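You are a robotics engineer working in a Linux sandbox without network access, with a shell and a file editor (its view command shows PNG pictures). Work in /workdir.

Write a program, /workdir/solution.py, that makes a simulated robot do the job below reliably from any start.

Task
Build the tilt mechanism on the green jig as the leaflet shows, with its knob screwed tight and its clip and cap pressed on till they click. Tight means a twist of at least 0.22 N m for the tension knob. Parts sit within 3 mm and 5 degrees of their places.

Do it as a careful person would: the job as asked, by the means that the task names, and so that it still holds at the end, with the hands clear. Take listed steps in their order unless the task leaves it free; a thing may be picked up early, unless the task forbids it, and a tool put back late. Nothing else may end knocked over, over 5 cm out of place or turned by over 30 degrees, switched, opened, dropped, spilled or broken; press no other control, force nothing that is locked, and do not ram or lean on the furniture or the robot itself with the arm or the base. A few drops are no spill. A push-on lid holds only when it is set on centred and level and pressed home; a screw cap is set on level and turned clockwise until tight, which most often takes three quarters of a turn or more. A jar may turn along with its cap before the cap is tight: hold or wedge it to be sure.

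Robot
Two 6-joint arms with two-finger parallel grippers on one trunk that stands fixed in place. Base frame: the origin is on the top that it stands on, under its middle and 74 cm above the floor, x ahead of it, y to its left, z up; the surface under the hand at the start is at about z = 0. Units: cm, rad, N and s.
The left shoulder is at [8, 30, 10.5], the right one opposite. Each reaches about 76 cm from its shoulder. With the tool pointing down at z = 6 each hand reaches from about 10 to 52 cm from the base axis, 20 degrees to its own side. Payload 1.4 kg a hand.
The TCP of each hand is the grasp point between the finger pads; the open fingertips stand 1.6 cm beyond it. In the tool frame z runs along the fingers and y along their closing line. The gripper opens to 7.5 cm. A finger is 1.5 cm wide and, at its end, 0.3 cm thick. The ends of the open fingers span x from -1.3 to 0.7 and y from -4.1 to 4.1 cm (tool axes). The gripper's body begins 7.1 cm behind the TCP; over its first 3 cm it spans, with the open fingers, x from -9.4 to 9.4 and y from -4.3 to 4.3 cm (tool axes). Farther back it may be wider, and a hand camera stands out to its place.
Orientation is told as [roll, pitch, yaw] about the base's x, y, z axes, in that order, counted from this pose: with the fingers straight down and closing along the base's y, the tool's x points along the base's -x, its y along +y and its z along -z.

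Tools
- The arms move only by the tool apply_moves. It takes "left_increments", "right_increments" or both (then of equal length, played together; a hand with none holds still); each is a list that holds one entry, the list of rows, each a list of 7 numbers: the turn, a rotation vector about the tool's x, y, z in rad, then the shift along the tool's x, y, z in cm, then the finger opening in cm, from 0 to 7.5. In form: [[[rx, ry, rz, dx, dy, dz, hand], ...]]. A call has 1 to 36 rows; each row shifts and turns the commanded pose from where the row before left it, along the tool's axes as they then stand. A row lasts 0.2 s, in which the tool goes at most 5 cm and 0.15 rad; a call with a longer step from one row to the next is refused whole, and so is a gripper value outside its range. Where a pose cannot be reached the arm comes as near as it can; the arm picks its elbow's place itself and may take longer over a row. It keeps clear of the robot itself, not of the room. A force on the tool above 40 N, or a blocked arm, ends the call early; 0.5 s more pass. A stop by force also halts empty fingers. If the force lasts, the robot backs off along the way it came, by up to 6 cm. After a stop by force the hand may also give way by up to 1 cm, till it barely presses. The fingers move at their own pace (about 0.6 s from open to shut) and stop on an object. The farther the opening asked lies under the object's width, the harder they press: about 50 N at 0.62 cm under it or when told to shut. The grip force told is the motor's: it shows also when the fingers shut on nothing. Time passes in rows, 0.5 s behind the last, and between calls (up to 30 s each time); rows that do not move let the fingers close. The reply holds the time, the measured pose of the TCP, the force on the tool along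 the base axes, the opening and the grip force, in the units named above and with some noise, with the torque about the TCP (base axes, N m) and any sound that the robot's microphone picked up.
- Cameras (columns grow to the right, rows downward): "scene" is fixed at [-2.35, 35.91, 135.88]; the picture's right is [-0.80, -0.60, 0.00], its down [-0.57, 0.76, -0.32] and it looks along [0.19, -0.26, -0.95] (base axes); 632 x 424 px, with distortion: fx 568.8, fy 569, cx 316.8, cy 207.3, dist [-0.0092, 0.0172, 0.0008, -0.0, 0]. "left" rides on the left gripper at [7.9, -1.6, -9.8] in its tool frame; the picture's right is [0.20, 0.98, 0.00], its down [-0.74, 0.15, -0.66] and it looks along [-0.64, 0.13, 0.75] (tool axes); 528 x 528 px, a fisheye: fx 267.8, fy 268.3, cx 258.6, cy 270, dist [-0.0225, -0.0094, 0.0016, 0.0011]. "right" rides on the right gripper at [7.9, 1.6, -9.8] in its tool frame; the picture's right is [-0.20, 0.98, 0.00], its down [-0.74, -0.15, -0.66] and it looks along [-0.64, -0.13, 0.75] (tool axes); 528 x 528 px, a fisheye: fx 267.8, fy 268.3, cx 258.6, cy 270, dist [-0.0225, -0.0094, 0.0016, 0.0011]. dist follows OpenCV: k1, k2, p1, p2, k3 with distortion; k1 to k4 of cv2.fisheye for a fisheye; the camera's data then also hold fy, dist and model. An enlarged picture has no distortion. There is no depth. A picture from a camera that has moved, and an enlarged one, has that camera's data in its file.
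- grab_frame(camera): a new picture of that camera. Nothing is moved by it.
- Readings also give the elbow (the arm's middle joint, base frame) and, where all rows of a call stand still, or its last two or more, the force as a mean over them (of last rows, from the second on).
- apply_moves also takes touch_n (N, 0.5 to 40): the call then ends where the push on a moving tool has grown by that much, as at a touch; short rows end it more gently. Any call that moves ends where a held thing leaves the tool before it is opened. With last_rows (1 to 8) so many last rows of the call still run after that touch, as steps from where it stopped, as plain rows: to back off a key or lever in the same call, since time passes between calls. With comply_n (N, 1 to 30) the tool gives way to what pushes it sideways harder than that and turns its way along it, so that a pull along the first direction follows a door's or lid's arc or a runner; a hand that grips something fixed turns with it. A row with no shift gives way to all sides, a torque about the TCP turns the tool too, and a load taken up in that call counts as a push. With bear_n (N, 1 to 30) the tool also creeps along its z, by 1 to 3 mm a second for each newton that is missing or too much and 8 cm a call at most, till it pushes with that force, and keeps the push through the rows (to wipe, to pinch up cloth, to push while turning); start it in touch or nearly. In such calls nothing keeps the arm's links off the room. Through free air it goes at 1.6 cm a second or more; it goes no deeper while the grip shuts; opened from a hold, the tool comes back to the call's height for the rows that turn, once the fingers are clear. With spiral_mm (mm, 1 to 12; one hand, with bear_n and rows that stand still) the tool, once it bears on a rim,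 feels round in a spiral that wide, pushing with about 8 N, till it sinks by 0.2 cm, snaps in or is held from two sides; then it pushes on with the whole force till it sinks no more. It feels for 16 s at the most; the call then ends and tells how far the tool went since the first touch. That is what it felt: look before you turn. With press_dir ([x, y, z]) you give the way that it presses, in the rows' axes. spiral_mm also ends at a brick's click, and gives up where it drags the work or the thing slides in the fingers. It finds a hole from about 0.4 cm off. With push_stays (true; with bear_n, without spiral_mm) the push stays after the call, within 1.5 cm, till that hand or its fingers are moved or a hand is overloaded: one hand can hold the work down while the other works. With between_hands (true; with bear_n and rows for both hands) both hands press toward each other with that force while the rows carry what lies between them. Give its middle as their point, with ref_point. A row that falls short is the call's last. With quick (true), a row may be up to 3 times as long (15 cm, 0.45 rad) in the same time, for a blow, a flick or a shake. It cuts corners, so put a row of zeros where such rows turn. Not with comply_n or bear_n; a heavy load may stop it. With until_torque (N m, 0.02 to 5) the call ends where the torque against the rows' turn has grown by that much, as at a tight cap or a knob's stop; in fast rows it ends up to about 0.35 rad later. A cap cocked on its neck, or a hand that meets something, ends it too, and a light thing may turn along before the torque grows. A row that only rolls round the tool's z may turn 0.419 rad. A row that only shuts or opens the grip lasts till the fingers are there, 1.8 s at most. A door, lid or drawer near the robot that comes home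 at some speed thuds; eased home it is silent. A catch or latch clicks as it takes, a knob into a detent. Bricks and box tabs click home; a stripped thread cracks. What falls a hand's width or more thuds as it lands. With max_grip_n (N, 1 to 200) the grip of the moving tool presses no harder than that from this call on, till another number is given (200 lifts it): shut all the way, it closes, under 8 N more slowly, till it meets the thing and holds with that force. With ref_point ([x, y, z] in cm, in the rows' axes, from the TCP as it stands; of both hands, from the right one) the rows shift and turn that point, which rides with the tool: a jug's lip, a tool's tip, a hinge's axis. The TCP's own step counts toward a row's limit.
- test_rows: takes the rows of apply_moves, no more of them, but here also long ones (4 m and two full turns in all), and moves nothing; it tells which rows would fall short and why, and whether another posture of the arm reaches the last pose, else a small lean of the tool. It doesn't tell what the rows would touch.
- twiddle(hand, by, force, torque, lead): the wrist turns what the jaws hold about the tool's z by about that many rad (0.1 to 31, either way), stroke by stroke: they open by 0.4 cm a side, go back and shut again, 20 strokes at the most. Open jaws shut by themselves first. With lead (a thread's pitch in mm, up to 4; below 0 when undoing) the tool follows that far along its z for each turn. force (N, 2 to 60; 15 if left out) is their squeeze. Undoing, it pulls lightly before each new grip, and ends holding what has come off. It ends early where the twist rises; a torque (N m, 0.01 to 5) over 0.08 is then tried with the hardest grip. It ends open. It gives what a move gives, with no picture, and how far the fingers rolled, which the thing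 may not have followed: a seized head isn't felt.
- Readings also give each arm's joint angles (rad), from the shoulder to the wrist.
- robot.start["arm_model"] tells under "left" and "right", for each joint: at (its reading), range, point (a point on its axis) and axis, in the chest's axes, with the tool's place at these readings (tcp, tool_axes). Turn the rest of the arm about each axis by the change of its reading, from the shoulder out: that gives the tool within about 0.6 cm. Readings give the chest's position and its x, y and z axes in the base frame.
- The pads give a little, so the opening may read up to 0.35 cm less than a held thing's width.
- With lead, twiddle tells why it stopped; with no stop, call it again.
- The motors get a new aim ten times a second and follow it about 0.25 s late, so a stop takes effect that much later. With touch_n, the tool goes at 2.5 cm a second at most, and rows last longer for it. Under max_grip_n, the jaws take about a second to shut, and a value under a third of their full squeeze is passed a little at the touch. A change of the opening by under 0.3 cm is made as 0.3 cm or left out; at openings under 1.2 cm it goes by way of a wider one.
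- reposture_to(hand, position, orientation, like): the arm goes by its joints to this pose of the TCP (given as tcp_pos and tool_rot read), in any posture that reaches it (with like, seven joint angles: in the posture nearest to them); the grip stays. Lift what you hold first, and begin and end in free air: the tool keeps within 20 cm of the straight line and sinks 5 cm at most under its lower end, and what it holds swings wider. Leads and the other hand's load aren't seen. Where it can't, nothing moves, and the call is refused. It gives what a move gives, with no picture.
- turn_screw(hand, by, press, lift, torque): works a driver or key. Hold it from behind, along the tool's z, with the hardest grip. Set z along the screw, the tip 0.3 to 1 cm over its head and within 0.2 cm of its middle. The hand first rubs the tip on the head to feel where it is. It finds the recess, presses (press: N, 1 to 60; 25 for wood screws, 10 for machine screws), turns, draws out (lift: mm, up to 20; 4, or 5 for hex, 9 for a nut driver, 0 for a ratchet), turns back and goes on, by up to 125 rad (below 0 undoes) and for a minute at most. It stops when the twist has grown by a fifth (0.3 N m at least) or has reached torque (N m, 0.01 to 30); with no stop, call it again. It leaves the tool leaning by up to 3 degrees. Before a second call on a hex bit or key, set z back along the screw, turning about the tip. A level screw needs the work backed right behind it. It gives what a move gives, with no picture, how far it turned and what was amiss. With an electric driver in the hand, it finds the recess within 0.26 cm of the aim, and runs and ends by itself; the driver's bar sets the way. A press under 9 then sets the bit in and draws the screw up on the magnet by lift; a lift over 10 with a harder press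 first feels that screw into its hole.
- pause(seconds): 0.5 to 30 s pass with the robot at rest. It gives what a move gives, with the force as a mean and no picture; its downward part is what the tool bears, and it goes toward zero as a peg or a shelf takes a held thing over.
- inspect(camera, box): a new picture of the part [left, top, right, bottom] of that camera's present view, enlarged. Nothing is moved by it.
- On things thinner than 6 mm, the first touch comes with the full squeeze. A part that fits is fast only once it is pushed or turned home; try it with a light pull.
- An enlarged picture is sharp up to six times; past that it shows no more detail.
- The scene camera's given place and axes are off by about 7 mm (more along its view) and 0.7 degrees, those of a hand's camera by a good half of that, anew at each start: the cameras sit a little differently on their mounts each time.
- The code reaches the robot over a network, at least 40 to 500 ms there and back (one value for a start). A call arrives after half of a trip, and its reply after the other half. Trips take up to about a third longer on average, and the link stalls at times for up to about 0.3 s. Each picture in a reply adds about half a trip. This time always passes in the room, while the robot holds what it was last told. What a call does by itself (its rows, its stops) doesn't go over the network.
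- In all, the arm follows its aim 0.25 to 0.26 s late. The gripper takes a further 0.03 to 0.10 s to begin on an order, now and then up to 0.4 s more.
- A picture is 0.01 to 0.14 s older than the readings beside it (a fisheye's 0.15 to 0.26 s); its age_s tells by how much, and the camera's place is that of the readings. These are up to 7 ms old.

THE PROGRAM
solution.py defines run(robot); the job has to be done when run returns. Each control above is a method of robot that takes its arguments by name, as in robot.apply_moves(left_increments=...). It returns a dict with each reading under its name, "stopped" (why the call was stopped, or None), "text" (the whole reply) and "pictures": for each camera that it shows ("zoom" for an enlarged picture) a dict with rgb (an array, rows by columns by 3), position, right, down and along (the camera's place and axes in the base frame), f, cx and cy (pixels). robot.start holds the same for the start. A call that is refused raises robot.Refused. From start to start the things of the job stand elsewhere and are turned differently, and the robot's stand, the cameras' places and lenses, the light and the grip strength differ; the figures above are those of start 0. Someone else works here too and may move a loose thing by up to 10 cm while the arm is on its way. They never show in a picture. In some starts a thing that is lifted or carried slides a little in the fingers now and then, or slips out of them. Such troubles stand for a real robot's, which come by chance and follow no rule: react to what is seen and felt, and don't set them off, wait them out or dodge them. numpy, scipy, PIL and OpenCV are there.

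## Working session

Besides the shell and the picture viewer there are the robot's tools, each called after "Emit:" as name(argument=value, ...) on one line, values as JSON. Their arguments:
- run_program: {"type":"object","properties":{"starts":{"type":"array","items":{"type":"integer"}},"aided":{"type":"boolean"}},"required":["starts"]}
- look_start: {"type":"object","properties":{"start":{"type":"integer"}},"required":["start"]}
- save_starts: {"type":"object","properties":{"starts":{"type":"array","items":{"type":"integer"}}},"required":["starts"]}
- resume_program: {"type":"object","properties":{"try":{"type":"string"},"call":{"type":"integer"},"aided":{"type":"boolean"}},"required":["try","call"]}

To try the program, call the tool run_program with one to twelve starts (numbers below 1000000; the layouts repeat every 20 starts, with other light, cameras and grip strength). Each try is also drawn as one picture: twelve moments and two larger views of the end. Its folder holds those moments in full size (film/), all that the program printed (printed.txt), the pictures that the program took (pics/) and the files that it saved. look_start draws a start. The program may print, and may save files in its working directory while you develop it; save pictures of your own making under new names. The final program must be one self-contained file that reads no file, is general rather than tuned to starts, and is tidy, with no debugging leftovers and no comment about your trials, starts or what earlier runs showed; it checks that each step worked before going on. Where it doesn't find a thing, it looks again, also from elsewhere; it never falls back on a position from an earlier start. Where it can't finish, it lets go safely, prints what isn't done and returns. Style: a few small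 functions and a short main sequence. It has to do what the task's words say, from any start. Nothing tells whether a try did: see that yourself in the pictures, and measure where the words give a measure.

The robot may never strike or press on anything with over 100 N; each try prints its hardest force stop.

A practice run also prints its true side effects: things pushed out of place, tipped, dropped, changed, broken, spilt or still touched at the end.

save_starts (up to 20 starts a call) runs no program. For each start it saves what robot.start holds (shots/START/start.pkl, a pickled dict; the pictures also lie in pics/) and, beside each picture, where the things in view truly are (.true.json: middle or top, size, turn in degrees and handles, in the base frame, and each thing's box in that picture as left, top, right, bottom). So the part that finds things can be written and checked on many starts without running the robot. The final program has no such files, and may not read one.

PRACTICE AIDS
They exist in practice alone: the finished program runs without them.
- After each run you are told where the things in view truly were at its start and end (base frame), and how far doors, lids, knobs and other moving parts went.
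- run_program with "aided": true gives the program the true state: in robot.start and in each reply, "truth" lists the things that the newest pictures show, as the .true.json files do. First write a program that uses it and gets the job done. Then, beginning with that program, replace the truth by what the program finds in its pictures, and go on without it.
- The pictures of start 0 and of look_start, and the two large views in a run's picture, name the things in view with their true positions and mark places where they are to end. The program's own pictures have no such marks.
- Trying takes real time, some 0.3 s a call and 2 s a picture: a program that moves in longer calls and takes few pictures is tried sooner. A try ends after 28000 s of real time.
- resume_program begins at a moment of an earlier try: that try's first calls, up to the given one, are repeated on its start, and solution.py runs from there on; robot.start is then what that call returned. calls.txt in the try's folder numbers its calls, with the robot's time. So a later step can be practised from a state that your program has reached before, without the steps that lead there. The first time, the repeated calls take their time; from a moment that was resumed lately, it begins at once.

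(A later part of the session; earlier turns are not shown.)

View /workdir/runs/040_start240/film.png

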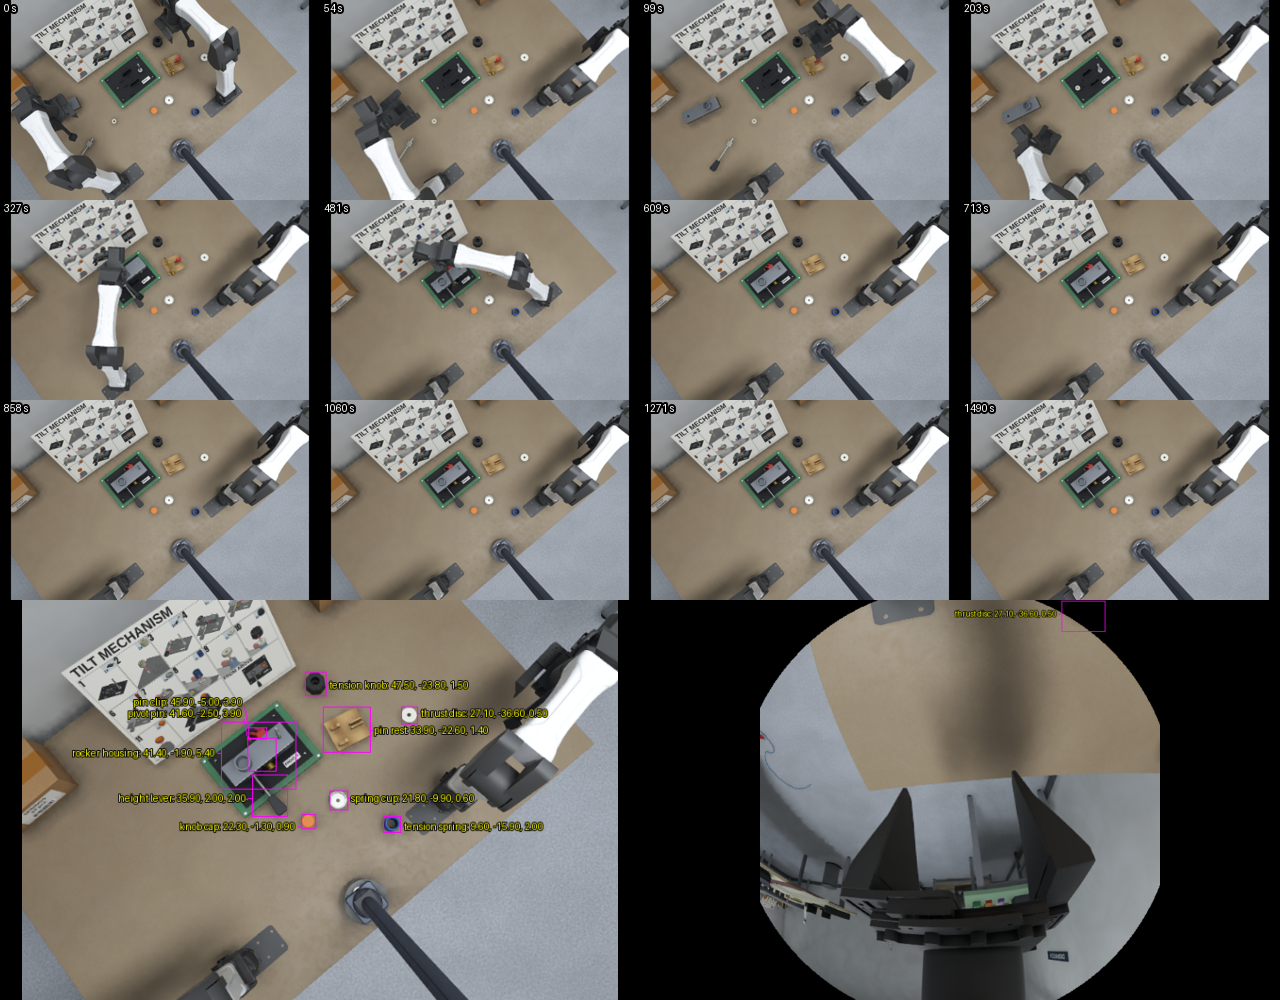

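```bash
cd /workdir/src; cat c_models.py e_find.py
```

```text
# ---------------------------------------------------------------- the hand, the jig and the parts

STUD = np.array([0.0, -6.2, 0.0])
STUD_TOP = 12.1
PIVOT = np.array([0.0, -0.47, 4.0])
SLOT = np.array([3.53, -4.82, -1.6])
TIPS = np.array([0.2, 0.0, 1.6])
ROUND, SIDE = 24, np.pi / 2
ALL_YAWS, ALL_LEANS, BOTH_WAYS = np.arange(ROUND) * np.pi / 12, np.arange(-3.15, 3.1, 0.1), (0.0, np.pi)
GREEN, BLUE, WHITE = np.array([-0.8, 1.2, -0.4]), np.array([-0.7, 0.0, 0.7]), np.full(3, 0.58)


@functools.lru_cache(maxsize=None)
def hand_shape(width, side):
    """The gripper at this opening with its camera, in the tool's frame; only the fingers have marks."""
    hand = Shape()
    for way in (-1, 1):
        def at(x, out, z):
            return np.array([x, way * (width / 2 + out), z])
        hand.line(at(0.5, 0, 1.6), at(-0.48, 0, 1.6), pitch=0.1).line(at(-0.48, 0, 1.6), at(-2.51, 0, -0.9), pitch=0.15)
        hand.line(at(0.66, 0, 1.6), at(0.66, 0.26, 1.6), pitch=0.08)
        hand.line(at(0.7, 0.31, 1.4), at(0.7, 0.754, -1.164), pitch=0.15)
        hand.line(at(0.7, 0.754, -1.164), at(0.77, 1.449, -3), pitch=0.15)
        tip, waist, root = ([at(x, out, z) for x in xs for out in outs] for z, xs, outs in (
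            (1.6, (-0.48, 0.66), (0, 0.26)), (-1.16, (-2.72, 0.7), (0, 0.75)), (-6, (-9, 0.75), (0.2, 2.6))))
        hand.solid(np.array(tip + waist)).solid(np.array(waist + root))
    hand.block((-9.5, 0.7), (-4.3, 4.3), (-9, -6.4)).block((-8, -1), (-3.2, 3.2), (-18, -9))
    return hand


@functools.lru_cache(maxsize=None)
def camera_shape(side):
    return Shape().block((6, 11.2), (-1.6 * side - 2.2, -1.6 * side + 2.2), (-13.5, -8.2))


def jig_shape():
    jig = Shape().block((-8.98, 8.98), (-11.98, 11.98), (0.06, 0.95)).block((-7.6, 7.6), (-10.2, 10.2), (0.9, 1.3))
    jig.slab(rectangle(0, 0, 9.0, 11.98), 0.09, 0.93, GREEN).slab(rectangle(0, 0, 7.6, 10.2), 1.0, 1.3, -GREEN)
    jig.loop(rectangle(-5.2, -5.5, 0.815, 2.216, 1.32), WHITE, 0.2)
    for x, y in rectangle(0, 0, 6.0, 8.8):
        jig.ring((x, y, 2.1), 0.2, tint=WHITE)
    for way in (-1, 1):
        jig.solid(np.array([(way * x, PIVOT[1] + y, z) for x in (2.93, 3.3)
                            for y, z in ((-2.6, 1.3), (2.6, 1.3), (-1.5, 5.3), (1.5, 5.3))]))
    jig.ring(STUD + 2.8 * Z, 1.11, tint=WHITE).solid(np.vstack([STUD + 1.1 * circle(Z, 12) + Z * z for z in (1.3, 2.78)]))
    return jig.round([(0.395, 2.8), (0.395, STUD_TOP - 0.1), (0.3, STUD_TOP)], middle=STUD)


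def jig_rim():
    rim = Shape()
    for way in (-1, 1):
        rim.block((way * 7.6, way * 9), (-12, 12), (0.5, 1)).block((-9, 9), (way * 10.2, way * 12), (0.5, 1))
    return rim


def leaflet_shape():
    sheet = np.array([(-9.6, -21, 0.3), (-9.6, 21, 0.3), (3.5, 21, 26.5), (3.5, -21, 26.5)])
    leaflet = Shape().loop(sheet, pitch=1.0).block((-9.6, 9.6), (-21, 21), (0, 0.3))
    return leaflet.solid(np.vstack([sheet, [(3.5, -10, 0), (3.5, 10, 0)]]))


def rest_shape():
    """The wooden rest of the pin and the clip, in the pin's frame."""
    return Shape().block((-0.5, 7.5), (-6.9, 2.1), (-2.6, -1.6)).block((1.0, 7.0), (-0.8, 0.8), (-1.6, 0.1))


def robot_shape():
    """The mast and the arms' feet, in the base frame."""
    body = Shape().round([(5.5, 0), (5.5, 3)]).round([(3.5, 3), (3.5, 40)])
    for way in (-1, 1):
        body.round([(5.5, 0), (5.5, 15)], middle=np.array([6, 30 * way, 0])).block((3.5, 10.5), (20 * way, 40 * way), (0, 0.6))
    return body


def washer_shape(radius, height, hole, bevel):
    washer = Shape().round([(radius, bevel), (radius, height - bevel)])
    return washer.ring(Z * (height - bevel), hole).ring(Z * bevel, hole)


def cup_shape():
    cup = Shape().tube(Z * 0.03, Z * 1.15, 2.1).ring(Z * 0.03, 2.1).ring(Z * 1.15, 2.1)
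    cup.ring(Z * 1.2, 1.877).ring(Z * 1.1, 1.777).ring(Z * 0.3, 0.464).ring(Z * 0.03, 0.464)
    spokes = circle(Z, 12)
    for start, end in zip(spokes, np.roll(spokes, 1, axis=0)):
        cup.solid(np.array([radius * spoke + Z * z for spoke in (start, end) for radius in (1.85, 2.1) for z in (0.1, 1.12)]))
    return cup.solid(np.vstack([2.1 * spokes + Z * z for z in (0.03, 0.27)]))


def spring_shape():
    spring = Shape().slab(1.7 * circle(Z, 48)[:, :2], 0.24, 3.76, BLUE).tube(Z * 0.24, Z * 3.76, 1.7, tint=BLUE)
    return spring.solid(np.vstack([1.7 * circle(Z, 16) + Z * z for z in (0.24, 3.76)]))


def knob_shape():
    angles = np.arange(48) * np.pi / 24
    spokes = np.c_[np.cos(angles), np.sin(angles), np.zeros(48)]
    knob = Shape().ring(Z * 3.0, 1.11)
    for radius, z in ((2.37, 0.02), (2.37, 2.79), (2.17, 3.0)):
        knob.loop(spokes * (radius + 0.094 * np.cos(8 * angles))[:, None] + Z * z)
    for spoke in spokes[::6]:
        knob.tube(1.74 * spoke + Z * 0.1, 1.74 * spoke + Z * 2.7, 0.725)
    return knob.solid(np.vstack([radius * spokes[::6] + Z * z for radius, z in ((2.47, 0), (2.47, 2.75), (2.25, 2.97))]))


def cap_shape():
    return Shape().round([(1.6, 0.79), (1.6, 1.59), (1.4, 1.8)]).round([(1.03, 0.08), (1.03, 0.79)])


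def housing_shape():
    housing = Shape().prism(rectangle(-6.255, 0, 8.615, 2.8), 0.03, 2.58).ring(Z * 2.58, 0.43)
    housing.round([(1.865, 2.58), (1.865, 5.19)], middle=-10.14 * X).ring((-10.14, 0, 5.19), 1.508)
    return housing.ring((-5.7, -2.8, 1.25), 0.43, Y).ring((-5.7, 2.8, 1.25), 0.43, Y)


def lever_shape():
    lever = Shape().pillow((-1.22, 1.22), (-1.1, 1.1), (0.0, 1.4), 0.14)
    for start, end in ((-9.11, -1.22), (1.22, 3.08)):
        lever.round([(0.4, start), (0.4, end)], X, 0.87 * Z)
    paddle = np.array([(-9.11, -0.89), (-9.11, 0.89), (-13.33, 1.47), (-13.94, 0.98), (-13.94, -0.98), (-13.33, -1.47)])
    return lever.slab(paddle, 0.2, 1.35, -WHITE, 0.2).solid(np.array([(x, y, z) for x, y in paddle for z in (0.2, 1.35)]))


def pin_shape():
    pin = Shape().round([(0.79, -1.475), (0.9, -1.37), (0.9, -0.08)], X).round([(0.403, 0), (0.403, 6.72)], X)
    return pin.round([(0.288, 6.72), (0.288, 7.59)], X).round([(0.403, 7.59), (0.403, 7.7), (0.2, 8.25)], X)


def clip_shape():
    clip = Shape().pillow((-0.6, 0.6), (-1.2, 1.2), (4.42, 5.6), 0.14).block((-0.33, 0.33), (-1.2, 1.2), (3.054, 4.52))
    leg = np.array([(0.33, 1.2, 4.42), (0.33, 1.2, 0), (0.33, 0.62, 0), (0.33, 0.31, 0.5), (0.33, 0.31, 3.054)])
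    for way in (-1, 1):
        clip.solid(np.vstack([leg, leg * (-1, 1, 1)]) * (1, way, 1))
        clip.face(np.vstack([leg, leg[::-1] * (1, -1, 1)]) * (way, 1, 1), 2.4 * way * X)
        clip.face(np.vstack([leg[:2], leg[1::-1] * (-1, 1, 1), leg[0]]) * (1, way, 1), 0.66 * way * Y)
    return clip


class Hold:
    """A way to hold a part: a point on it, its width there, the hand's yaws and leans, and how far the tips go past."""

    def __init__(self, point, width, yaws=ALL_YAWS, leans=np.arange(-0.25, 0.7, 0.1), depth=0.0, cost=0.0, force=200):
        self.point, self.width, self.leans, self.cost, self.force = point, width, np.array(leans), cost, force
        self.allowed = np.isin(np.arange(ROUND), np.round(np.multiply(yaws, 12 / np.pi)) % ROUND)[:, None]
        self.grasps = np.array([[hand_pose(point, yaw, lean) @ pose(depth * Z - TIPS) for lean in leans] for yaw in ALL_YAWS])


class Thing:
    """Something to be found: its shape, its height where it lies about, and its colour beside the table's.

    The colour is (brightness, red over green, green over blue, spread of the brightness), as logarithms.
    It is looked for on the patch, which is the whole shape if none is given.
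    """

    def __init__(self, name, shape, colour, symmetry=1, lying=0.0, patch=None):
        self.name, self.shape, self.colour, self.symmetry, self.lying = name, shape, np.array(colour), symmetry, lying
        self.patch = patch or shape
        self.middle = (self.patch.skin.min(axis=0) + self.patch.skin.max(axis=0)) / 2
        self.size = norm(self.patch.skin - self.middle, axis=1).max()

    def spread(self, guess, height):
        """How unsure the pose is while the thing stands somewhere near a guess."""
        yaw = 0.001 if self.symmetry == ROUND else 0.3 * self.symmetry
        return np.array([0.01, 0.01, yaw if guess[2, 2] > 0.99 else 0.3, 3.0, 3.0, height])


class Falls:
    """How a part may lie after a fall: the angles about a hinge at which it rests, and further ways to hold it then.

    Where it leans on something, it is looked for at the slants, which are angles about the hinge and across it.
    """

    def __init__(self, rests, slants, holds, hinge=Y, reversible=False, sway=0.3):
        self.rests, self.slants, self.holds, self.hinge, self.reversible = rests, list(slants), holds, hinge, reversible
        self.sway = 0.3 ** 2 * np.eye(3) + (sway ** 2 - 0.3 ** 2) * np.outer(hinge, hinge)

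    def spread(self, frame):
        return block_diag(frame[:3, :3] @ self.sway @ frame[:3, :3].T, 4 * np.eye(3))


class Part(Thing):
    """A thing to be built in: its seat on the jig, the step at which it enters there, and the ways to hold it."""

    def __init__(self, name, shape, colour, seat, entry, holds, falls, symmetry=1, lying=0.0):
        super().__init__(name, shape, colour, symmetry, lying)
        self.seat, self.mouth, self.holds, self.falls = seat, norm(entry), holds, falls
        self.way = -entry / self.mouth
        self.flip = pivoted(self.middle, np.pi * X)

    def before(self, margin):
        """The step from the seat to where the part is this far from entering."""
        return -(self.mouth + margin) * self.way

    def turned_like(self, frame, other):
        """The pose that looks the same as frame and is turned most like the other."""
        if self.falls.reversible and frame[:3, 2] @ other[:3, 2] < 0:
            frame = frame @ self.flip
        turn = heading(inv(frame) @ other)
        return frame @ flat(yaw=turn if self.symmetry == ROUND else turn - wrap(turn, 2 * np.pi / self.symmetry))

    def misfit(self, frame):
        """How far this pose is from the seat: the turn, the distance along the part's way, and that across it."""
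        miss = gap(self.seat, self.turned_like(frame, self.seat))
        return norm(miss[:3]), -miss[3:] @ self.way, norm(np.cross(miss[3:], self.way))

    def sits(self, frame):
        return (np.abs(self.misfit(frame)) < (0.07, 0.6, 0.7)).all()

    def has_entered(self, frame):
        return (np.array(self.misfit(frame)) < (0.4, self.mouth + 0.5, 1.5)).all()

    def grounded(self, frame):
        """This pose lowered onto the table."""
        return shifted(frame, -Z * (frame[2, 3] if frame[2, 2] > 0.9999 else carry(frame, self.shape.skin)[:, 2].min()))

    def tipped(self, angle):
        return self.grounded(pose(axes=rot(angle * self.falls.hinge)))

    def laid(self, frame):
        """The pose in which the part comes to rest when it is let go like this over the table."""
        spins = [np.arctan2(-frame[2, 1], -frame[2, 0])] if self.symmetry > 2 else np.pi * np.arange(self.symmetry)
        ups = [frame[:3, :3] @ rot(Z * spin) @ rot(-angle * self.falls.hinge) @ Z for angle in self.falls.rests for spin in spins]
        up = max(ups, key=lambda one: one[2])
        return self.grounded(pivoted(carry(frame, self.middle), unit(np.cross(up, Z)) * np.arccos(min(up[2], 1))) @ frame)

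    def disorder(self, frame):
        """0 if the part lies as the parts are laid out, 1 if it rests otherwise on the table, 2 if it leans on something."""
        if frame[2, 2] > 0.997 and abs(frame[2, 3] - self.lying) < 0.9:
            return 0
        return 1 if norm(gap(frame, self.laid(frame)) * [14, 14, 14, 0, 0, 1]) < 0.9 else 2

    def spread(self, guess, height):
        return np.maximum(super().spread(guess, height), np.repeat([0.06 * (self.disorder(guess) == 2), 0], 3))


def slants(angles, *pitches):
    return list(itertools.product(angles, (0, *pitches, *np.negative(pitches))))


def round_part(name, shape, colour, seat, mouth, width, tips, waist, rests, symmetry=ROUND, force=200):
    """A round part that goes straight down into its seat; it is held at the height tips, or across its waist."""
    hold = Hold(tips * Z, width, ALL_YAWS[::ROUND // symmetry], force=force)
    spare = Hold(waist * Z, width, leans=ALL_LEANS, depth=min(waist - tips, 0.7), cost=0.4, force=force)
    falls = Falls(rests, slants(np.arange(0, max(rests) + 0.1, np.pi / 10)), [spare], Y, np.pi not in rests)
    return Part(name, shape, colour, pose(seat), mouth * Z, [hold], falls, symmetry)


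def on_stud(height):
    return STUD + height * Z, STUD_TOP - height


JIG = Thing("green jig", jig_shape(), (-0.3, -0.38, 0.07, 0.5), patch=jig_rim())
ROBOT, LEAFLET, REST = robot_shape(), leaflet_shape(), rest_shape()
STOP = round_part("rubber stop", washer_shape(1.1, 1.5, 0.4, 0.1), (0.37, -0.08, -0.08, 0.35), (0, 7.4, 1.3), 1.1,
                  2.2, 0.45, 0.75, (0, SIDE), force=18)
LEVER = Part("height lever", lever_shape(), (-0.3, -0.11, -0.18, 1.0), flat((0.08, 4.07, 1.3)), 1.15 * Z,
             [Hold(0.35 * Z, 2.2, BOTH_WAYS, (0.15, 0.25, 0.35, 0.45, 0.55))],
             Falls((0,), slants((0,), 0.2, 0.45),
                   [Hold(0.35 * Z, 2.2, BOTH_WAYS, cost=1.1), Hold((-5, 0, 0.45), 0.8, BOTH_WAYS, cost=1.2)], X, sway=0.02))
HOUSING = Part("rocker housing", housing_shape(), (-0.1, -0.13, -0.2, 0.5), flat(STUD + (-0.08, 0.05, 2.8), -SIDE), 9.3 * Z,
               [Hold((-10.14, 0, 3.0), 3.73, (SIDE - off, SIDE + off), cost=off) for off in ALL_YAWS[:5]],
               Falls((0, SIDE, -SIDE), slants(np.arange(-5, 6) * np.pi / 8, 0.22) + slants((-0.8, -0.4, 0, 0.4, 0.8), 0.47, 0.72),
                     [Hold((-10.14, 0, 4.0), 3.73, (SIDE, -SIDE), ALL_LEANS, 0.7, 0.6),
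                      Hold((-6.0, 0, 0.7), 5.6, BOTH_WAYS, np.arange(-0.35, 0.5, 0.1), cost=2.0)], X))
PIN = Part("pivot pin", pin_shape(), (-0.2, 0.08, 0.45, 0.6), flat(PIVOT - 3.3 * X), -8.25 * X,
           [Hold((-1.0, 0, -0.55), 1.8, (0.0,), (0.45, 0.55))],
           Falls((0.064,), slants((-0.8, -0.35, 0.064, 0.45, 0.9)),
                 [Hold(-0.75 * X, 1.8, BOTH_WAYS, ALL_LEANS, 0.5, 1.1), Hold(2.5 * X, 0.8, BOTH_WAYS, ALL_LEANS, 0.4, 1.2)]),
           lying=2.6)
CLIP = Part("pin clip", clip_shape(), (-0.25, 0.7, -0.05, 0.6), flat(PIVOT * Y + (3.85, 0, 1.3)), 4.0 * Z,
            [Hold(4.6 * Z, 2.37, BOTH_WAYS), Hold(4.6 * Z, 1.19, (-SIDE, SIDE), cost=0.22)],
            Falls((1.511,), slants((-0.3, 0, 0.3, 1.1, 1.511, 1.9), 0.2),
                  [Hold(z * Z, 2.37, BOTH_WAYS, ALL_LEANS, 0.3, cost) for z, cost in ((4.9, 0.12), (3.0, 1.3), (1.2, 1.4))]),
            symmetry=2, lying=1.0)
CUP = round_part("spring cup", cup_shape(), (0.2, -0.11, -0.15, 0.6), *on_stud(5.38), 4.2, 0.35, 0.6, (0, SIDE, np.pi))
SPRING = round_part("tension spring", spring_shape(), (-0.3, -0.36, -0.52, 0.6), *on_stud(5.68), 3.4, 1.4, 2.0, (0, SIDE))
DISC = round_part("thrust disc", washer_shape(1.9, 0.9, 0.43, 0.08), (0.5, -0.1, -0.13, 0.35), *on_stud(9.68),
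                  3.8, 0.3, 0.45, (0, SIDE))
KNOB = round_part("tension knob", knob_shape(), (-0.75, -0.11, -0.19, 0.45), *on_stud(10.58), 4.99, 0.6, 1.5, (0, SIDE, np.pi), 8)
CAP = round_part("knob cap", cap_shape(), (-0.1, 0.38, 0.5, 0.5), STUD + 12.8 * Z, 0.8, 3.2, 1.0, 1.3, (0, 0.9, SIDE, np.pi))
PARTS = [STOP, LEVER, HOUSING, PIN, CLIP, CUP, SPRING, DISC, KNOB, CAP]
SLOTTED = clip_shape().block((0.42, 0.85), (-1.55, 1.55), (0, 1.5)).block((-0.85, -0.42), (-1.55, 1.55), (0, 1.5))


def as_seen(thing, place):
    """The shape that shows in pictures: where the clip stands in its rest, two cheeks hide its legs."""
    return SLOTTED if thing is CLIP and not CLIP.disorder(place) else thing.shape


# ---------------------------------------------------------------- searching the table

CELLS = 3
CORNER = np.array([-5.0, -82.0])
CHART = np.dstack([*np.mgrid[0:79 * CELLS, 0:164 * CELLS] / CELLS + CORNER[:, None, None], np.zeros((79 * CELLS, 164 * CELLS))])
IN_REACH = np.hypot(CHART[..., 0] - 8, np.abs(CHART[..., 1]) - 30) < 58
TABLE_SIDE = 63
HUES = np.array([[1 / 3, 1 / 3, 1 / 3], [1, -1, 0], [0, 1, -1]], np.float32)


def paint(canvas, outlines):
    """Fills the convex hulls of these lists of (row, column) points."""
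    for points in outlines:
        hull = cv2.convexHull(np.clip(16 * points[:, ::-1], -1e6, 1e6).astype(np.int32))
        cv2.fillConvexPoly(canvas, hull, 1, shift=4)
    return canvas


def chart(picture, base, height, known):
    """The table as a map at this height: its colours, and where nothing known is in the way."""
    points, eye = carry(base, CHART + height * Z), picture.pose[:3, 3]
    pixels = picture.pixels(points).reshape(*CHART.shape[:2], 2)
    seen = picture.shows(pixels) & ((points - eye) @ picture.pose[:3, 2] > 0)
    corners = [carry(inv(base) @ place, hull) for shape, place in known + picture.blockers for hull in shape.hulls]
    eye = carry(inv(base), eye)
    shadows = [eye + (hull - eye) * (eye[2] - height) / np.maximum(eye[2] - hull[:, 2:], 0.5) for hull in corners]
    covered = paint(np.zeros(seen.shape, np.uint8), [(shadow[:, :2] - CORNER) * CELLS for shadow in shadows])
    seen &= cv2.dilate(covered, np.ones((3, 3))) == 0
    return sample(picture.tone, pixels) @ HUES.T, seen


def table_colour(colours, seen):
    warm = seen & (colours[..., 1] + colours[..., 2] > 0.15)
    return np.median(colours[warm], axis=0) if warm.any() else np.zeros(3)


def blank_out(picture, before, base):
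    """Paints in the table's colour all that looks as it did in an earlier picture of the same fixed camera."""
    change = cv2.GaussianBlur(picture.tone - before.tone, (0, 0), 0.8)
    change = norm(change - np.median(change, axis=(0, 1)), axis=2)
    picture.tone[change < max(0.1, 4 * np.median(change))] = inv(HUES) @ table_colour(*chart(picture, base, 0.0, []))


def likeness(colours, colour):
    """How much each of these colours is like that one, from 0 to 1."""
    spread = np.r_[colour[3], [0.42 * norm(colour[1:3])] * 2]
    return np.exp(-(((colours - colour[:3]) / spread) ** 2).sum(axis=-1) / 2).astype(np.float32)


def summed(image, area):
    return cv2.filter2D(image, -1, area, borderType=cv2.BORDER_CONSTANT)


def guesses(thing, rest, picture, base, known, contrast):
    """The likeliest poses of a thing that lies as in rest, by its colour and its footprint, as (score, pose), best first."""
    middle = carry(rest, thing.middle)
    rest = shifted(rest, middle * (-1, -1, 0))
    colours, seen = chart(picture, base, middle[2], known)
    like, seen = likeness(colours - table_colour(colours, seen), thing.colour) * seen, seen.astype(np.float32)
    half = int((thing.size + 1.5) * CELLS)
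    yaws = np.arange(48) * np.pi / 24 if thing.symmetry == 1 or rest[2, 2] < 0.9 else [0.0]
    scores = []
    for yaw in yaws:
        inside = paint(np.zeros((2 * half + 1,) * 2, np.float32),
                       [carry(flat(yaw=yaw) @ rest, hull)[:, :2] * CELLS + half for hull in thing.patch.hulls])
        around = cv2.dilate(inside, np.ones((9, 9))) - cv2.dilate(inside, np.ones((3, 3)))
        means = [summed(like, area) / np.maximum(summed(seen, area), least * area.sum())
                 for area, least in ((inside, 0.7), (around, 0.3))]
        scores.append(means[0] - contrast * means[1])
    on_table = np.abs(carry(base, CHART)[..., 1]) < TABLE_SIDE
    best, which, found = np.max(scores, axis=0) * IN_REACH * on_table, np.argmax(scores, axis=0), []
    while len(found) < 4 and best.max() > max([0.1] + [0.5 * score for score, _ in found]):
        cell = np.unravel_index(np.argmax(best), best.shape)
        found.append((best[cell], base @ flat(CHART[cell], yaws[which[cell]]) @ rest))
        best[norm(CHART - CHART[cell], axis=2) < 1.5 + thing.size / 2] = 0
    return found


def close_ups(camera, thing, guess, reach):
    """New pictures of a thing: an enlarged one, after a whole one if that doesn't show it all."""
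    zoom = camera.look(carry(guess, thing.middle), thing.size + reach + 0.5)
    return [zoom] if zoom.shows(zoom.pixels(carry(guess, thing.patch.skin))).mean() > 0.9 else [camera.look(), zoom]


def examine(camera, thing, guess, known):
    """Fits a thing near a rough guess, which may have it the wrong way round."""
    pictures = close_ups(camera, thing, guess, 2.5)
    starts = (guess, guess @ pivoted(thing.middle, np.pi * Z)) if thing.symmetry == 1 else (guess,)
    turns = {1: (-0.08, 0.08), 2: np.arange(1, 12) * np.pi / 12, 8: (-0.26, 0.26), ROUND: ()}[thing.symmetry]
    spread = thing.spread(guess, 1.5 if thing is JIG else camera.height_error)
    shape = as_seen(thing, guess)
    fit = max((locate(shape, pictures, start, spread, 2.5, yawed(start, turns), known) for start in starts), key=merit)
    note("examine", thing.name, getattr(camera, "name"), fit.share, fit.count, fit.pose[:3, 3], np.degrees(heading(fit.pose)), judge(thing, fit.pose))
    show(pictures[-1], (thing.shape, fit.pose))
    return fit


def attitudes(part):
    """For each way that a fallen part may lean, its poses at all yaws, with its middle at the origin."""
    hinge, yaws = part.falls.hinge, np.arange(0, 2 * np.pi, np.pi / (12 if part.size < 4 else 24))
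    return [[pose(axes=rot(yaw * Z) @ rot(pitch * np.cross(hinge, Z)) @ rot(angle * hinge)) @ pose(-part.middle) for yaw in yaws]
            for angle, pitch in part.falls.slants]


def settled(part, fit, pictures, known, obstacles, height_error):
    """Has a loosely fitted part rest on the table, unless the pictures show that it leans on something."""
    middle = carry(fit.pose, part.middle)
    ray, rest, resting = unit(middle - pictures[0].pose[:3, 3]), part.laid(fit.pose), Fit(fit.pose)
    rest = shifted(rest, (carry(rest, part.middle) - middle)[2] * (ray / min(ray[2], -0.3) - Z))
    if obstacles.distance(carry(rest, part.shape.skin) + 0.3 * Z).min() > -0.2:
        resting = refine(part.shape, pictures, rest, part.spread(rest, height_error), (0.4, 0.3, 0.2, 0.1, 0.06, 0.05), known)
    steps = np.outer(np.linspace(-1.5, 1.5, 61), ray)
    room = obstacles.distance(carry(fit.pose, part.shape.skin) + steps[:, None]).min(axis=1)
    best = np.argmin(np.abs(room) + 0.25 * norm(steps, axis=1))
    leaning = shifted(fit.pose, steps[best])
    propped = (carry(leaning, part.shape.skin)[:, 2].min() > 0.6
               or clearance([leaning], [(part.shape, np.eye(4))], obstacles)[0] < 0.6)
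    if propped and abs(room[best]) < 0.6 and merit(resting) < 0.75 * merit(fit):
        return Fit(leaning, fit.share, fit.count)
    return Fit(resting.pose, max(resting.share, 0.9 * fit.share), resting.count) if merit(resting) > 0.5 * merit(fit) else resting


def examine_fallen(camera, part, guess, known, obstacles, seen_before):
    """Fits a part that may lie anyhow in the direction of the guess, on the table or on other things."""
    reach = 1.2 + part.size / 8
    pictures = close_ups(camera, part, guess, reach + 0.5)
    sight_line = np.linspace(pictures[0].pose[:3, 3], carry(guess, part.middle), 400)
    ray = unit(sight_line[-1] - sight_line[0])
    point = sight_line[np.argmax(np.r_[obstacles.distance(sight_line[1:]) < 0, True])]
    reaches, grain = np.geomspace(np.clip(part.size / 6, 0.4, 1.0), 0.05, 7), np.clip(30 / part.size, 4, 14)

    def fits_from(poses, keep):
        starts = slide(part.shape, pictures[0], poses, reach, grain, known, keep)
        return [refine(part.shape, pictures, start, part.falls.spread(start), reaches, known) for start in starts]

    others = [fit for poses in attitudes(part) for fit in fits_from(
        [shifted(attitude, point - back * ray) for back in (0, 2.5) for attitude in poses], 1 + (part.symmetry > 2))]
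    same = fits_from([shifted(guess, back * ray) for back in (0, -1, 1)], 3)
    same, other = (max((settled(part, fit, pictures, known, obstacles, camera.height_error) for fit in sorted(fits, key=merit)[-6:]),
                       key=merit, default=Fit(guess)) for fits in (same, others))
    fit = other if merit(other) > (1.12 if seen_before else 1) * merit(same) else same
    if part.falls.reversible and fit.pose[2, 2] < 0:
        fit.pose = fit.pose @ part.flip
    note("fallen", part.name, camera.name, fit.share, fit.count, part.disorder(fit.pose), judge(part, fit.pose, np.eye(4)), "est tilt", np.degrees(np.arccos(np.clip(fit.pose[2, 2], -1, 1))))
    show(pictures[-1], (part.shape, fit.pose))
    return fit


def cartons(picture, base, known):
    """Large patches of cardboard, as upright shapes in the base frame."""
    colours, seen = chart(picture, base, 0.0, known)
    colours -= table_colour(colours, seen)
    brown = (seen & (colours[..., 1] + colours[..., 2] > 0.1)).astype(np.uint8)
    count, labels, sizes, _ = cv2.connectedComponentsWithStats(cv2.morphologyEx(brown, cv2.MORPH_OPEN, np.ones((3, 3))))
    boxes = Shape()
    for label in range(1, count):
        points = CHART[labels == label]
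        if sizes[label, cv2.CC_STAT_AREA] > 50 * CELLS ** 2 and points[:, 0].max() > CHART[-3, 0, 0]:
            outline = points[ConvexHull(points[:, :2]).vertices]
            boxes.solid(np.vstack([outline, outline + 10 * Z]))
    return boxes
```

```bash
cd /workdir; ls runs/040_start240/ov | head -20; python3 dev/ov.py 040:240 3 420 400-440; cat src/f_plan.py
```

```text
0389_001.jpg
0392_002.jpg
0395_003.jpg
0400_004.jpg
0405_000.jpg
0406_005.jpg
0408_000.jpg
0409_006.jpg
0410_007.jpg
0424_008.jpg
0437_009.jpg
0438_010.jpg
0465_011.jpg
0466_012.jpg
0469_000.jpg
0470_013.jpg
0471_014.jpg
0484_015.jpg
0497_016.jpg
0498_017.jpg
9
# ---------------------------------------------------------------- planning

RAISE = 2.5
CRAMPED, HOPELESS = 7, 40
DETOURS = np.array([(0, 0, 0), (-0.11, 0, 0), (-0.22, 0, 0), (-0.33, 0, 0), (-0.44, 0, 0), (0, -0.35, 0.35), (-0.22, -0.35, 0.35),
                    (0.15, -0.6, 0.35), (0.25, -0.9, 0.45)])


def backed(tools, by=6.5):
    """These tool poses drawn back along the fingers."""
    return tools @ pose(-by * Z)


def hand_shapes(arm, width):
    return [(hand_shape(round(min(width, 7.5), 1), arm.side), np.eye(4)), (camera_shape(arm.side), np.eye(4))]


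def clearance(tools, movers, obstacles):
    """For each tool pose, the least distance of the shapes that ride with the tool from the obstacles' edges."""
    result = np.empty(len(tools))
    for index, tool in enumerate(tools):
        near = carry(inv(tool), obstacles.skin[norm(obstacles.skin - tool[:3, 3], axis=1) < 22])
        result[index] = min(shape.distance(carry(inv(place), near)).min(initial=9.0) for shape, place in movers)
    return result


def intrusion(tools, movers, obstacles):
    """For each tool pose, how far the hand's corners dig into the obstacles or the table; its body keeps a margin."""
    corners = np.vstack([hull for shape, _ in movers for hull in shape.hulls])
    placed = corners @ np.swapaxes(tools[:, :3, :3], 1, 2) + tools[:, None, :3, 3]
    return np.maximum(0, np.where(corners[:, 2] < -2, 0.6, 0) - obstacles.distance(placed)).max(axis=1, initial=0)


def strain(arm, tools, lift, width, obstacles):
    """How awkward these tool poses are, also shifted by lift and drawn back; infinite where they can't be taken."""
    movers, cost = hand_shapes(arm, width), np.full(len(tools), np.inf)
    lean = np.arccos(np.clip(-tools[:, 2, 2], -1, 1))
    good = np.flatnonzero(lean < 1.2)
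    good = good[intrusion(tools[good], movers, obstacles) < 0.3]
    if len(good):
        joints, slack = arm.reach(tools[good])
        good, joints, slack = good[slack > 0.05], joints[slack > 0.05], slack[slack > 0.05]
    if len(good):
        tools, lean = tools[good], lean[good]
        stations = np.array([tools, shifted(tools, lift), backed(tools, 3.0), backed(tools)])
        slacks = arm.reach(stations[1:], np.array([joints] * 3))[1]
        slack = np.minimum(slack, slacks[:2].min(axis=0))
        room = np.min([clearance(poses, movers, obstacles) for poses in stations], axis=0)
        cost[good] = (np.where(slack > 0.05, 10 * np.maximum(0, 0.2 - np.clip(slacks[2], -0.1, slack)), np.inf)
                      + 0.15 * joints[:, 5] ** 2 + lean / 2 + 4 * np.maximum(0, lean - 0.5)
                      + 1.5 * np.maximum(0, 1.0 - room) + 40 * np.maximum(0, 0.1 - room)
                      + 40 * intrusion(tools, movers, obstacles))
    return cost


def withdrawn(arm, tool):
    """The tool's pose drawn back along the fingers, less far where the arm's reach ends."""
    tools = np.array([backed(tool, by) for by in (6.5, 5.0, 4.0, 3.0)])
    return tools[np.argmax(np.r_[arm.reach(tools[:-1])[1] > 0.04, True])]


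class Plan:
    """Which arm takes a part and how, where it brings it, the open fingers' play, and how the part tips as they close."""

    def __init__(self, cost=np.inf, arm=None, hold=None, grasp=None, goal=None):
        self.cost, self.arm, self.hold, self.grasp, self.goal = cost, arm, hold, grasp, goal
        self.play, self.tilt, self.seats = 2.0, np.eye(4), False

    def tool_on(self, place):
        return place @ self.tilt @ self.grasp


def lift_off(part, place, obstacles):
    """The step that gets the part out of its seat, or up and clear of what it lies among."""
    if part.has_entered(place):
        return (part.misfit(place)[1] - part.mouth - 1.3) * part.way
    lifts = np.outer(np.arange(RAISE, 13), Z)
    room = clearance([shifted(place, lift) for lift in lifts], [(part.shape, np.eye(4))], obstacles)
    return lifts[np.argmax(room > 0.4) if part.disorder(place) == 2 else 0]


def survey_grasps(ways, place, lift, play, obstacles):
    """For each arm and hold, the strain of each grasp on a part at this place; ways tells which grasps to try."""
    tables = {}
    for (arm, hold), wanted in ways.items():
        wanted = np.broadcast_to(wanted, hold.grasps.shape[:2])
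        tables[arm, hold] = np.full(wanted.shape, np.inf)
        tables[arm, hold][wanted] = strain(arm, place @ hold.grasps[wanted], lift, hold.width + play, obstacles) + hold.cost / 2
    return tables


def best_plan(part, taking, leaving, goal):
    """The easiest grasp that serves both for taking the part and for leaving it at goal."""
    best = Plan()
    for (arm, hold), costs in taking.items():
        for turn in range(part.symmetry):
            total = costs + np.roll(leaving[arm, hold], -turn * ROUND // part.symmetry, axis=0)
            index = np.unravel_index(np.argmin(total), total.shape)
            if total[index] < best.cost:
                best = Plan(total[index], arm, hold, hold.grasps[index], goal @ flat(yaw=2 * np.pi * turn / part.symmetry))
    return best


def free_spots(part, angle, obstacles):
    """Poses on the table before and beside the jig, tipped by this angle, where the part has room around it."""
    yaws = np.arange(8) * np.pi / 4 if angle else np.arange(-2, 3) * np.pi / 4 + heading(part.seat) if part.symmetry == 1 else [0]
    tipped = part.tipped(angle)
    tipped = shifted(tipped, carry(tipped, part.middle) * (-1, -1, 0)) if angle else tipped
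    spots = np.array([flat((x, y, 0), yaw) @ tipped for x in np.arange(-22, 3, 4) for y in np.arange(-24, 25, 4) for yaw in yaws])
    room = clearance(spots, [(part.shape, np.eye(4))], Shape().add(obstacles, np.eye(4)).add(LEVER.shape, LEVER.seat))
    return spots[np.argsort(-np.minimum(room, 5) + norm(spots[:, :3, 3] + 12 * X, axis=1) / 50)[:min(32, (room > 2).sum())]]


def release_angles(part, start):
    """How the part may be tipped when it is put down on the way: it stands up from a small tilt by itself."""
    if part.disorder(start) == 0:
        return () if part.lying else (0,)
    if part.lying or len(part.falls.rests) == 1:
        return part.falls.rests
    return (0, 0.4, SIDE, 1.7) if part.symmetry > 2 else (0, 0.4, -0.4, SIDE, -SIDE)


def plan_from(arms, part, holds, play, start, obstacles, due):
    """The easiest way to bring the part from start to its seat if it is due, or else to a spot from which that is easy."""
    ways = {(arm, hold): hold.allowed for arm in arms for hold in holds}
    taking = survey_grasps(ways, start, lift_off(part, start, obstacles), play, obstacles)
    seating = survey_grasps(ways, part.seat, part.before(1.3), 0.8, obstacles)
    seating = {(arm, hold): costs + 25 * hold.cost ** 2 for (arm, hold), costs in seating.items()}
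    best = best_plan(part, taking, seating, part.seat) if due else Plan()
    best.cost, best.seats = best.cost + 7 * part.disorder(start) * (not part.has_entered(start)), True
    least = min(costs.min() for costs in taking.values())
    usable = {(arm, hold): hold.allowed & (costs < HOPELESS).any(axis=0) for (arm, hold), costs in taking.items()}
    for angle in release_angles(part, start) if best.cost > 4.0 else ():
        for spot in free_spots(part, angle, obstacles):
            rest = part.laid(spot)
            detour = 1.5 + 7 * part.disorder(rest)
            if best.cost < max(4.5, least + detour + 2.5 + part.disorder(start)) or least > HOPELESS:
                break
            plan = best_plan(part, taking, survey_grasps(usable, spot, RAISE * Z, 1.0, obstacles), spot)
            if plan.cost + detour < best.cost:
                onward = survey_grasps(ways, rest, RAISE * Z, 2.0, obstacles)
                plan.cost += detour + min(best_plan(part, onward, seating, part.seat).cost, righting(part, rest, onward))
                best = min(best, plan, key=lambda one: one.cost)
    return best


def righting(part, rest, taking):
    """The strain of taking a part that lies on its side so that it can be stood up."""
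    if part.lying or not part.disorder(rest):
        return np.inf
    return 5 + min(costs[:, np.abs(hold.leans) < 1.1].min() for (_, hold), costs in taking.items())


def easiest_plan(arms, part, start, obstacles, due):
    """Tries the usual holds, then the spare ones too, then a narrower opening, as long as the plan is cramped.

    At the end of the reach the hand may come in aslant, so that the lever rolls into its grip.
    """
    tilts = [np.eye(4), part.flip] if part.falls.reversible and start[2, 2] < 0.5 else [np.eye(4)]
    if part is LEVER:
        tilts += [shifted(pivoted(part.holds[0].point, roll * X), 1.3 * abs(roll) * Z) for roll in (0.15, -0.15, 0.3, -0.3)]
    disorder, every, best = part.disorder(start), part.holds + part.falls.holds, Plan()
    for holds, play in [(part.holds, 2.0)] * (disorder == 0) + [(every, 1.4 if disorder == 2 else 2.0), (every, 1.0)]:
        for tilt in tilts:
            plan = plan_from(arms, part, holds, play, start @ tilt, obstacles, due)
            plan.cost, plan.play, plan.tilt = plan.cost + 2 * (play < 1.4), play, tilt
            best = min(best, plan, key=lambda one: one.cost)
            if best.cost < (HOPELESS if part is LEVER else CRAMPED):
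                break
        if best.cost < CRAMPED:
            break
    return best


def plan_carry(arms, part, start, obstacles, due):
    """The easiest plan that the robot agrees to, or None."""
    for _ in range(8):
        plan = easiest_plan(arms, part, start, obstacles, due)
        if plan.cost > HOPELESS:
            break
        ends = ((plan.tool_on(start), lift_off(part, start, obstacles)),
                (plan.goal @ plan.grasp, part.before(1.3) if plan.seats else RAISE * Z))
        ways = ([withdrawn(plan.arm, tool), backed(tool, 2.0), tool, shifted(tool, lift)] for tool, lift in ends)
        if all(plan.arm.can_take(tools) for tools in ways):
            return plan
    return None


def raised(joints, detour):
    """This posture with shoulder, elbow and wrist turned by a detour's angles; only a folded elbow is opened."""
    return joints + (0, *(detour if joints[2] > 1.5 else (min(detour[0], 0), 0, 0)), 0, 0)


def leeway(arm, postures, load, obstacles):
    """How much room the way through these postures has to spare at its narrowest; its ends may be narrow."""
    movers = hand_shapes(arm, arm.width) + load
    joints = np.vstack([np.linspace(a, b, 2 + int(np.abs(b - a).max() / 0.06)) for a, b in zip(postures, postures[1:])])
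    tools = arm.forward(joints)[0]
    height = np.min([(tools @ place @ np.c_[shape.skin, np.ones(len(shape.skin))].T)[:, 2].min(axis=1)
                     for shape, place in movers], axis=0)
    room = np.min([clearance(tools, movers, obstacles), height - 2.0, arm.elbow_room(joints, load) + 0.6], axis=0)
    away = [norm(gap(ending, tools) * [8, 8, 8, 1, 1, 1], axis=1) for ending in tools[[0, -1]]]
    return (room - np.minimum(2.0, np.minimum(room[0] + 0.25 * away[0], room[-1] + 0.25 * away[1]) - 0.3)).min()


def route(arm, goal, load, obstacles):
    """Postures that lead to the goal past all obstacles: the least detour that does, or else the best one, varied."""
    end, slack = arm.solve(goal)
    if slack < 0:
        arm.taboos.append(goal)
        raise Trouble(f"the {arm.name} arm can't reach its goal")
    pairs = sorted(itertools.product(range(len(DETOURS)), repeat=2), key=sum)
    detours = [[raised(arm.joints, DETOURS[first]), raised(end, DETOURS[second])] for first, second in pairs]
    changes = np.random.default_rng(0).normal(0, 0.1, (200, 2, 6))
    best, most = None, -np.inf
    for vias in itertools.chain(detours, (best + change for change in changes)):
        vias = np.clip(vias, *(arm.chain.limits + (0.05, -0.05)).T)
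        spare = leeway(arm, [arm.joints, *vias, end], load, obstacles)
        if spare > most:
            best, most = vias, spare
        if most > 0:
            break
    note("route", arm.name, float(most)) if most < 0 else None
    return [*best, end]
```

View /workdir/pics/a.png

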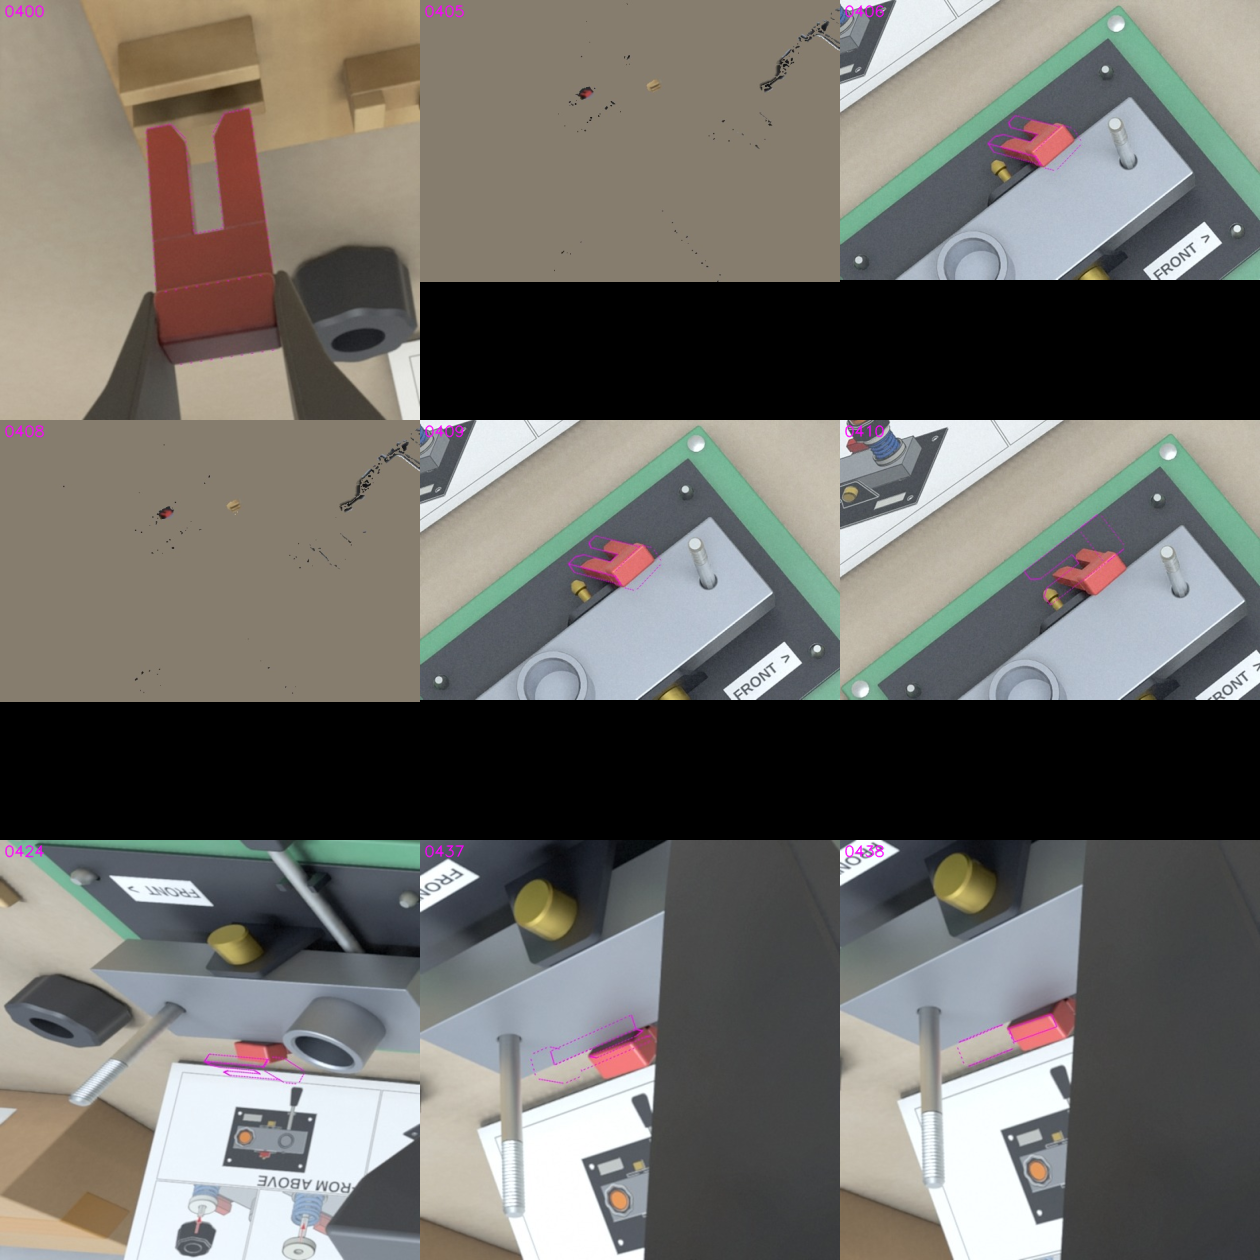

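```bash
cd /workdir; ls dev; ls runs/*/cases 2>/dev/null | grep -c pkl; ls -d runs/*/cases | wc -l; for f in dev/case*.py dev/fall*.py; do echo "== $f"; cat $f; done 2>/dev/null | head -80
```

```text
base.py
c224.py
c251.py
c5.pkl
c5b.pkl
c5c.pkl
cal7.pkl
calls.py
cap.py
cl.py
cl10.py
cl2.py
cl3.py
cl4.py
cl5.py
cl6.py
cl7.py
cl8.py
cl9.py
clips.pkl
cs.py
cw.py
dbg.py
drops.py
drw.py
e1.py
e2.py
e3.py
e4.py
ed.py
est.py
f1.py
f2.py
fx.py
geo.py
grab.py
kin.py
l1.py
lg.py
m1.py
m10.py
m2.py
m3.py
m4.py
m5.py
m6.py
m7.py
m8.py
m9.py
meas.py
mk.sh
mo.py
nt.sh
ov.py
p1.py
p2.py
p3.py
p4.py
p5.py
p6.py
pfit.py
pushes.py
rp.py
rs.py
s1.py
s2.py
s3.py
sc.pkl
sc.py
sc2.py
src_ctx10
src_ctx11
src_ctx12a
src_ctx2
src_ctx3
src_ctx5
src_ctx6
src_ctx8
src_ctx9
t1.py
t10.py
t2.py
t2a.txt
t2b.txt
t3.pkl
t3.py
t4.py
t5.py
t6.py
t7.py
t8.py
t9.py
tmpjig.py
tr.py
view.py
vis.py
wide.py
350
18
== dev/case*.py
== dev/fall*.py
```

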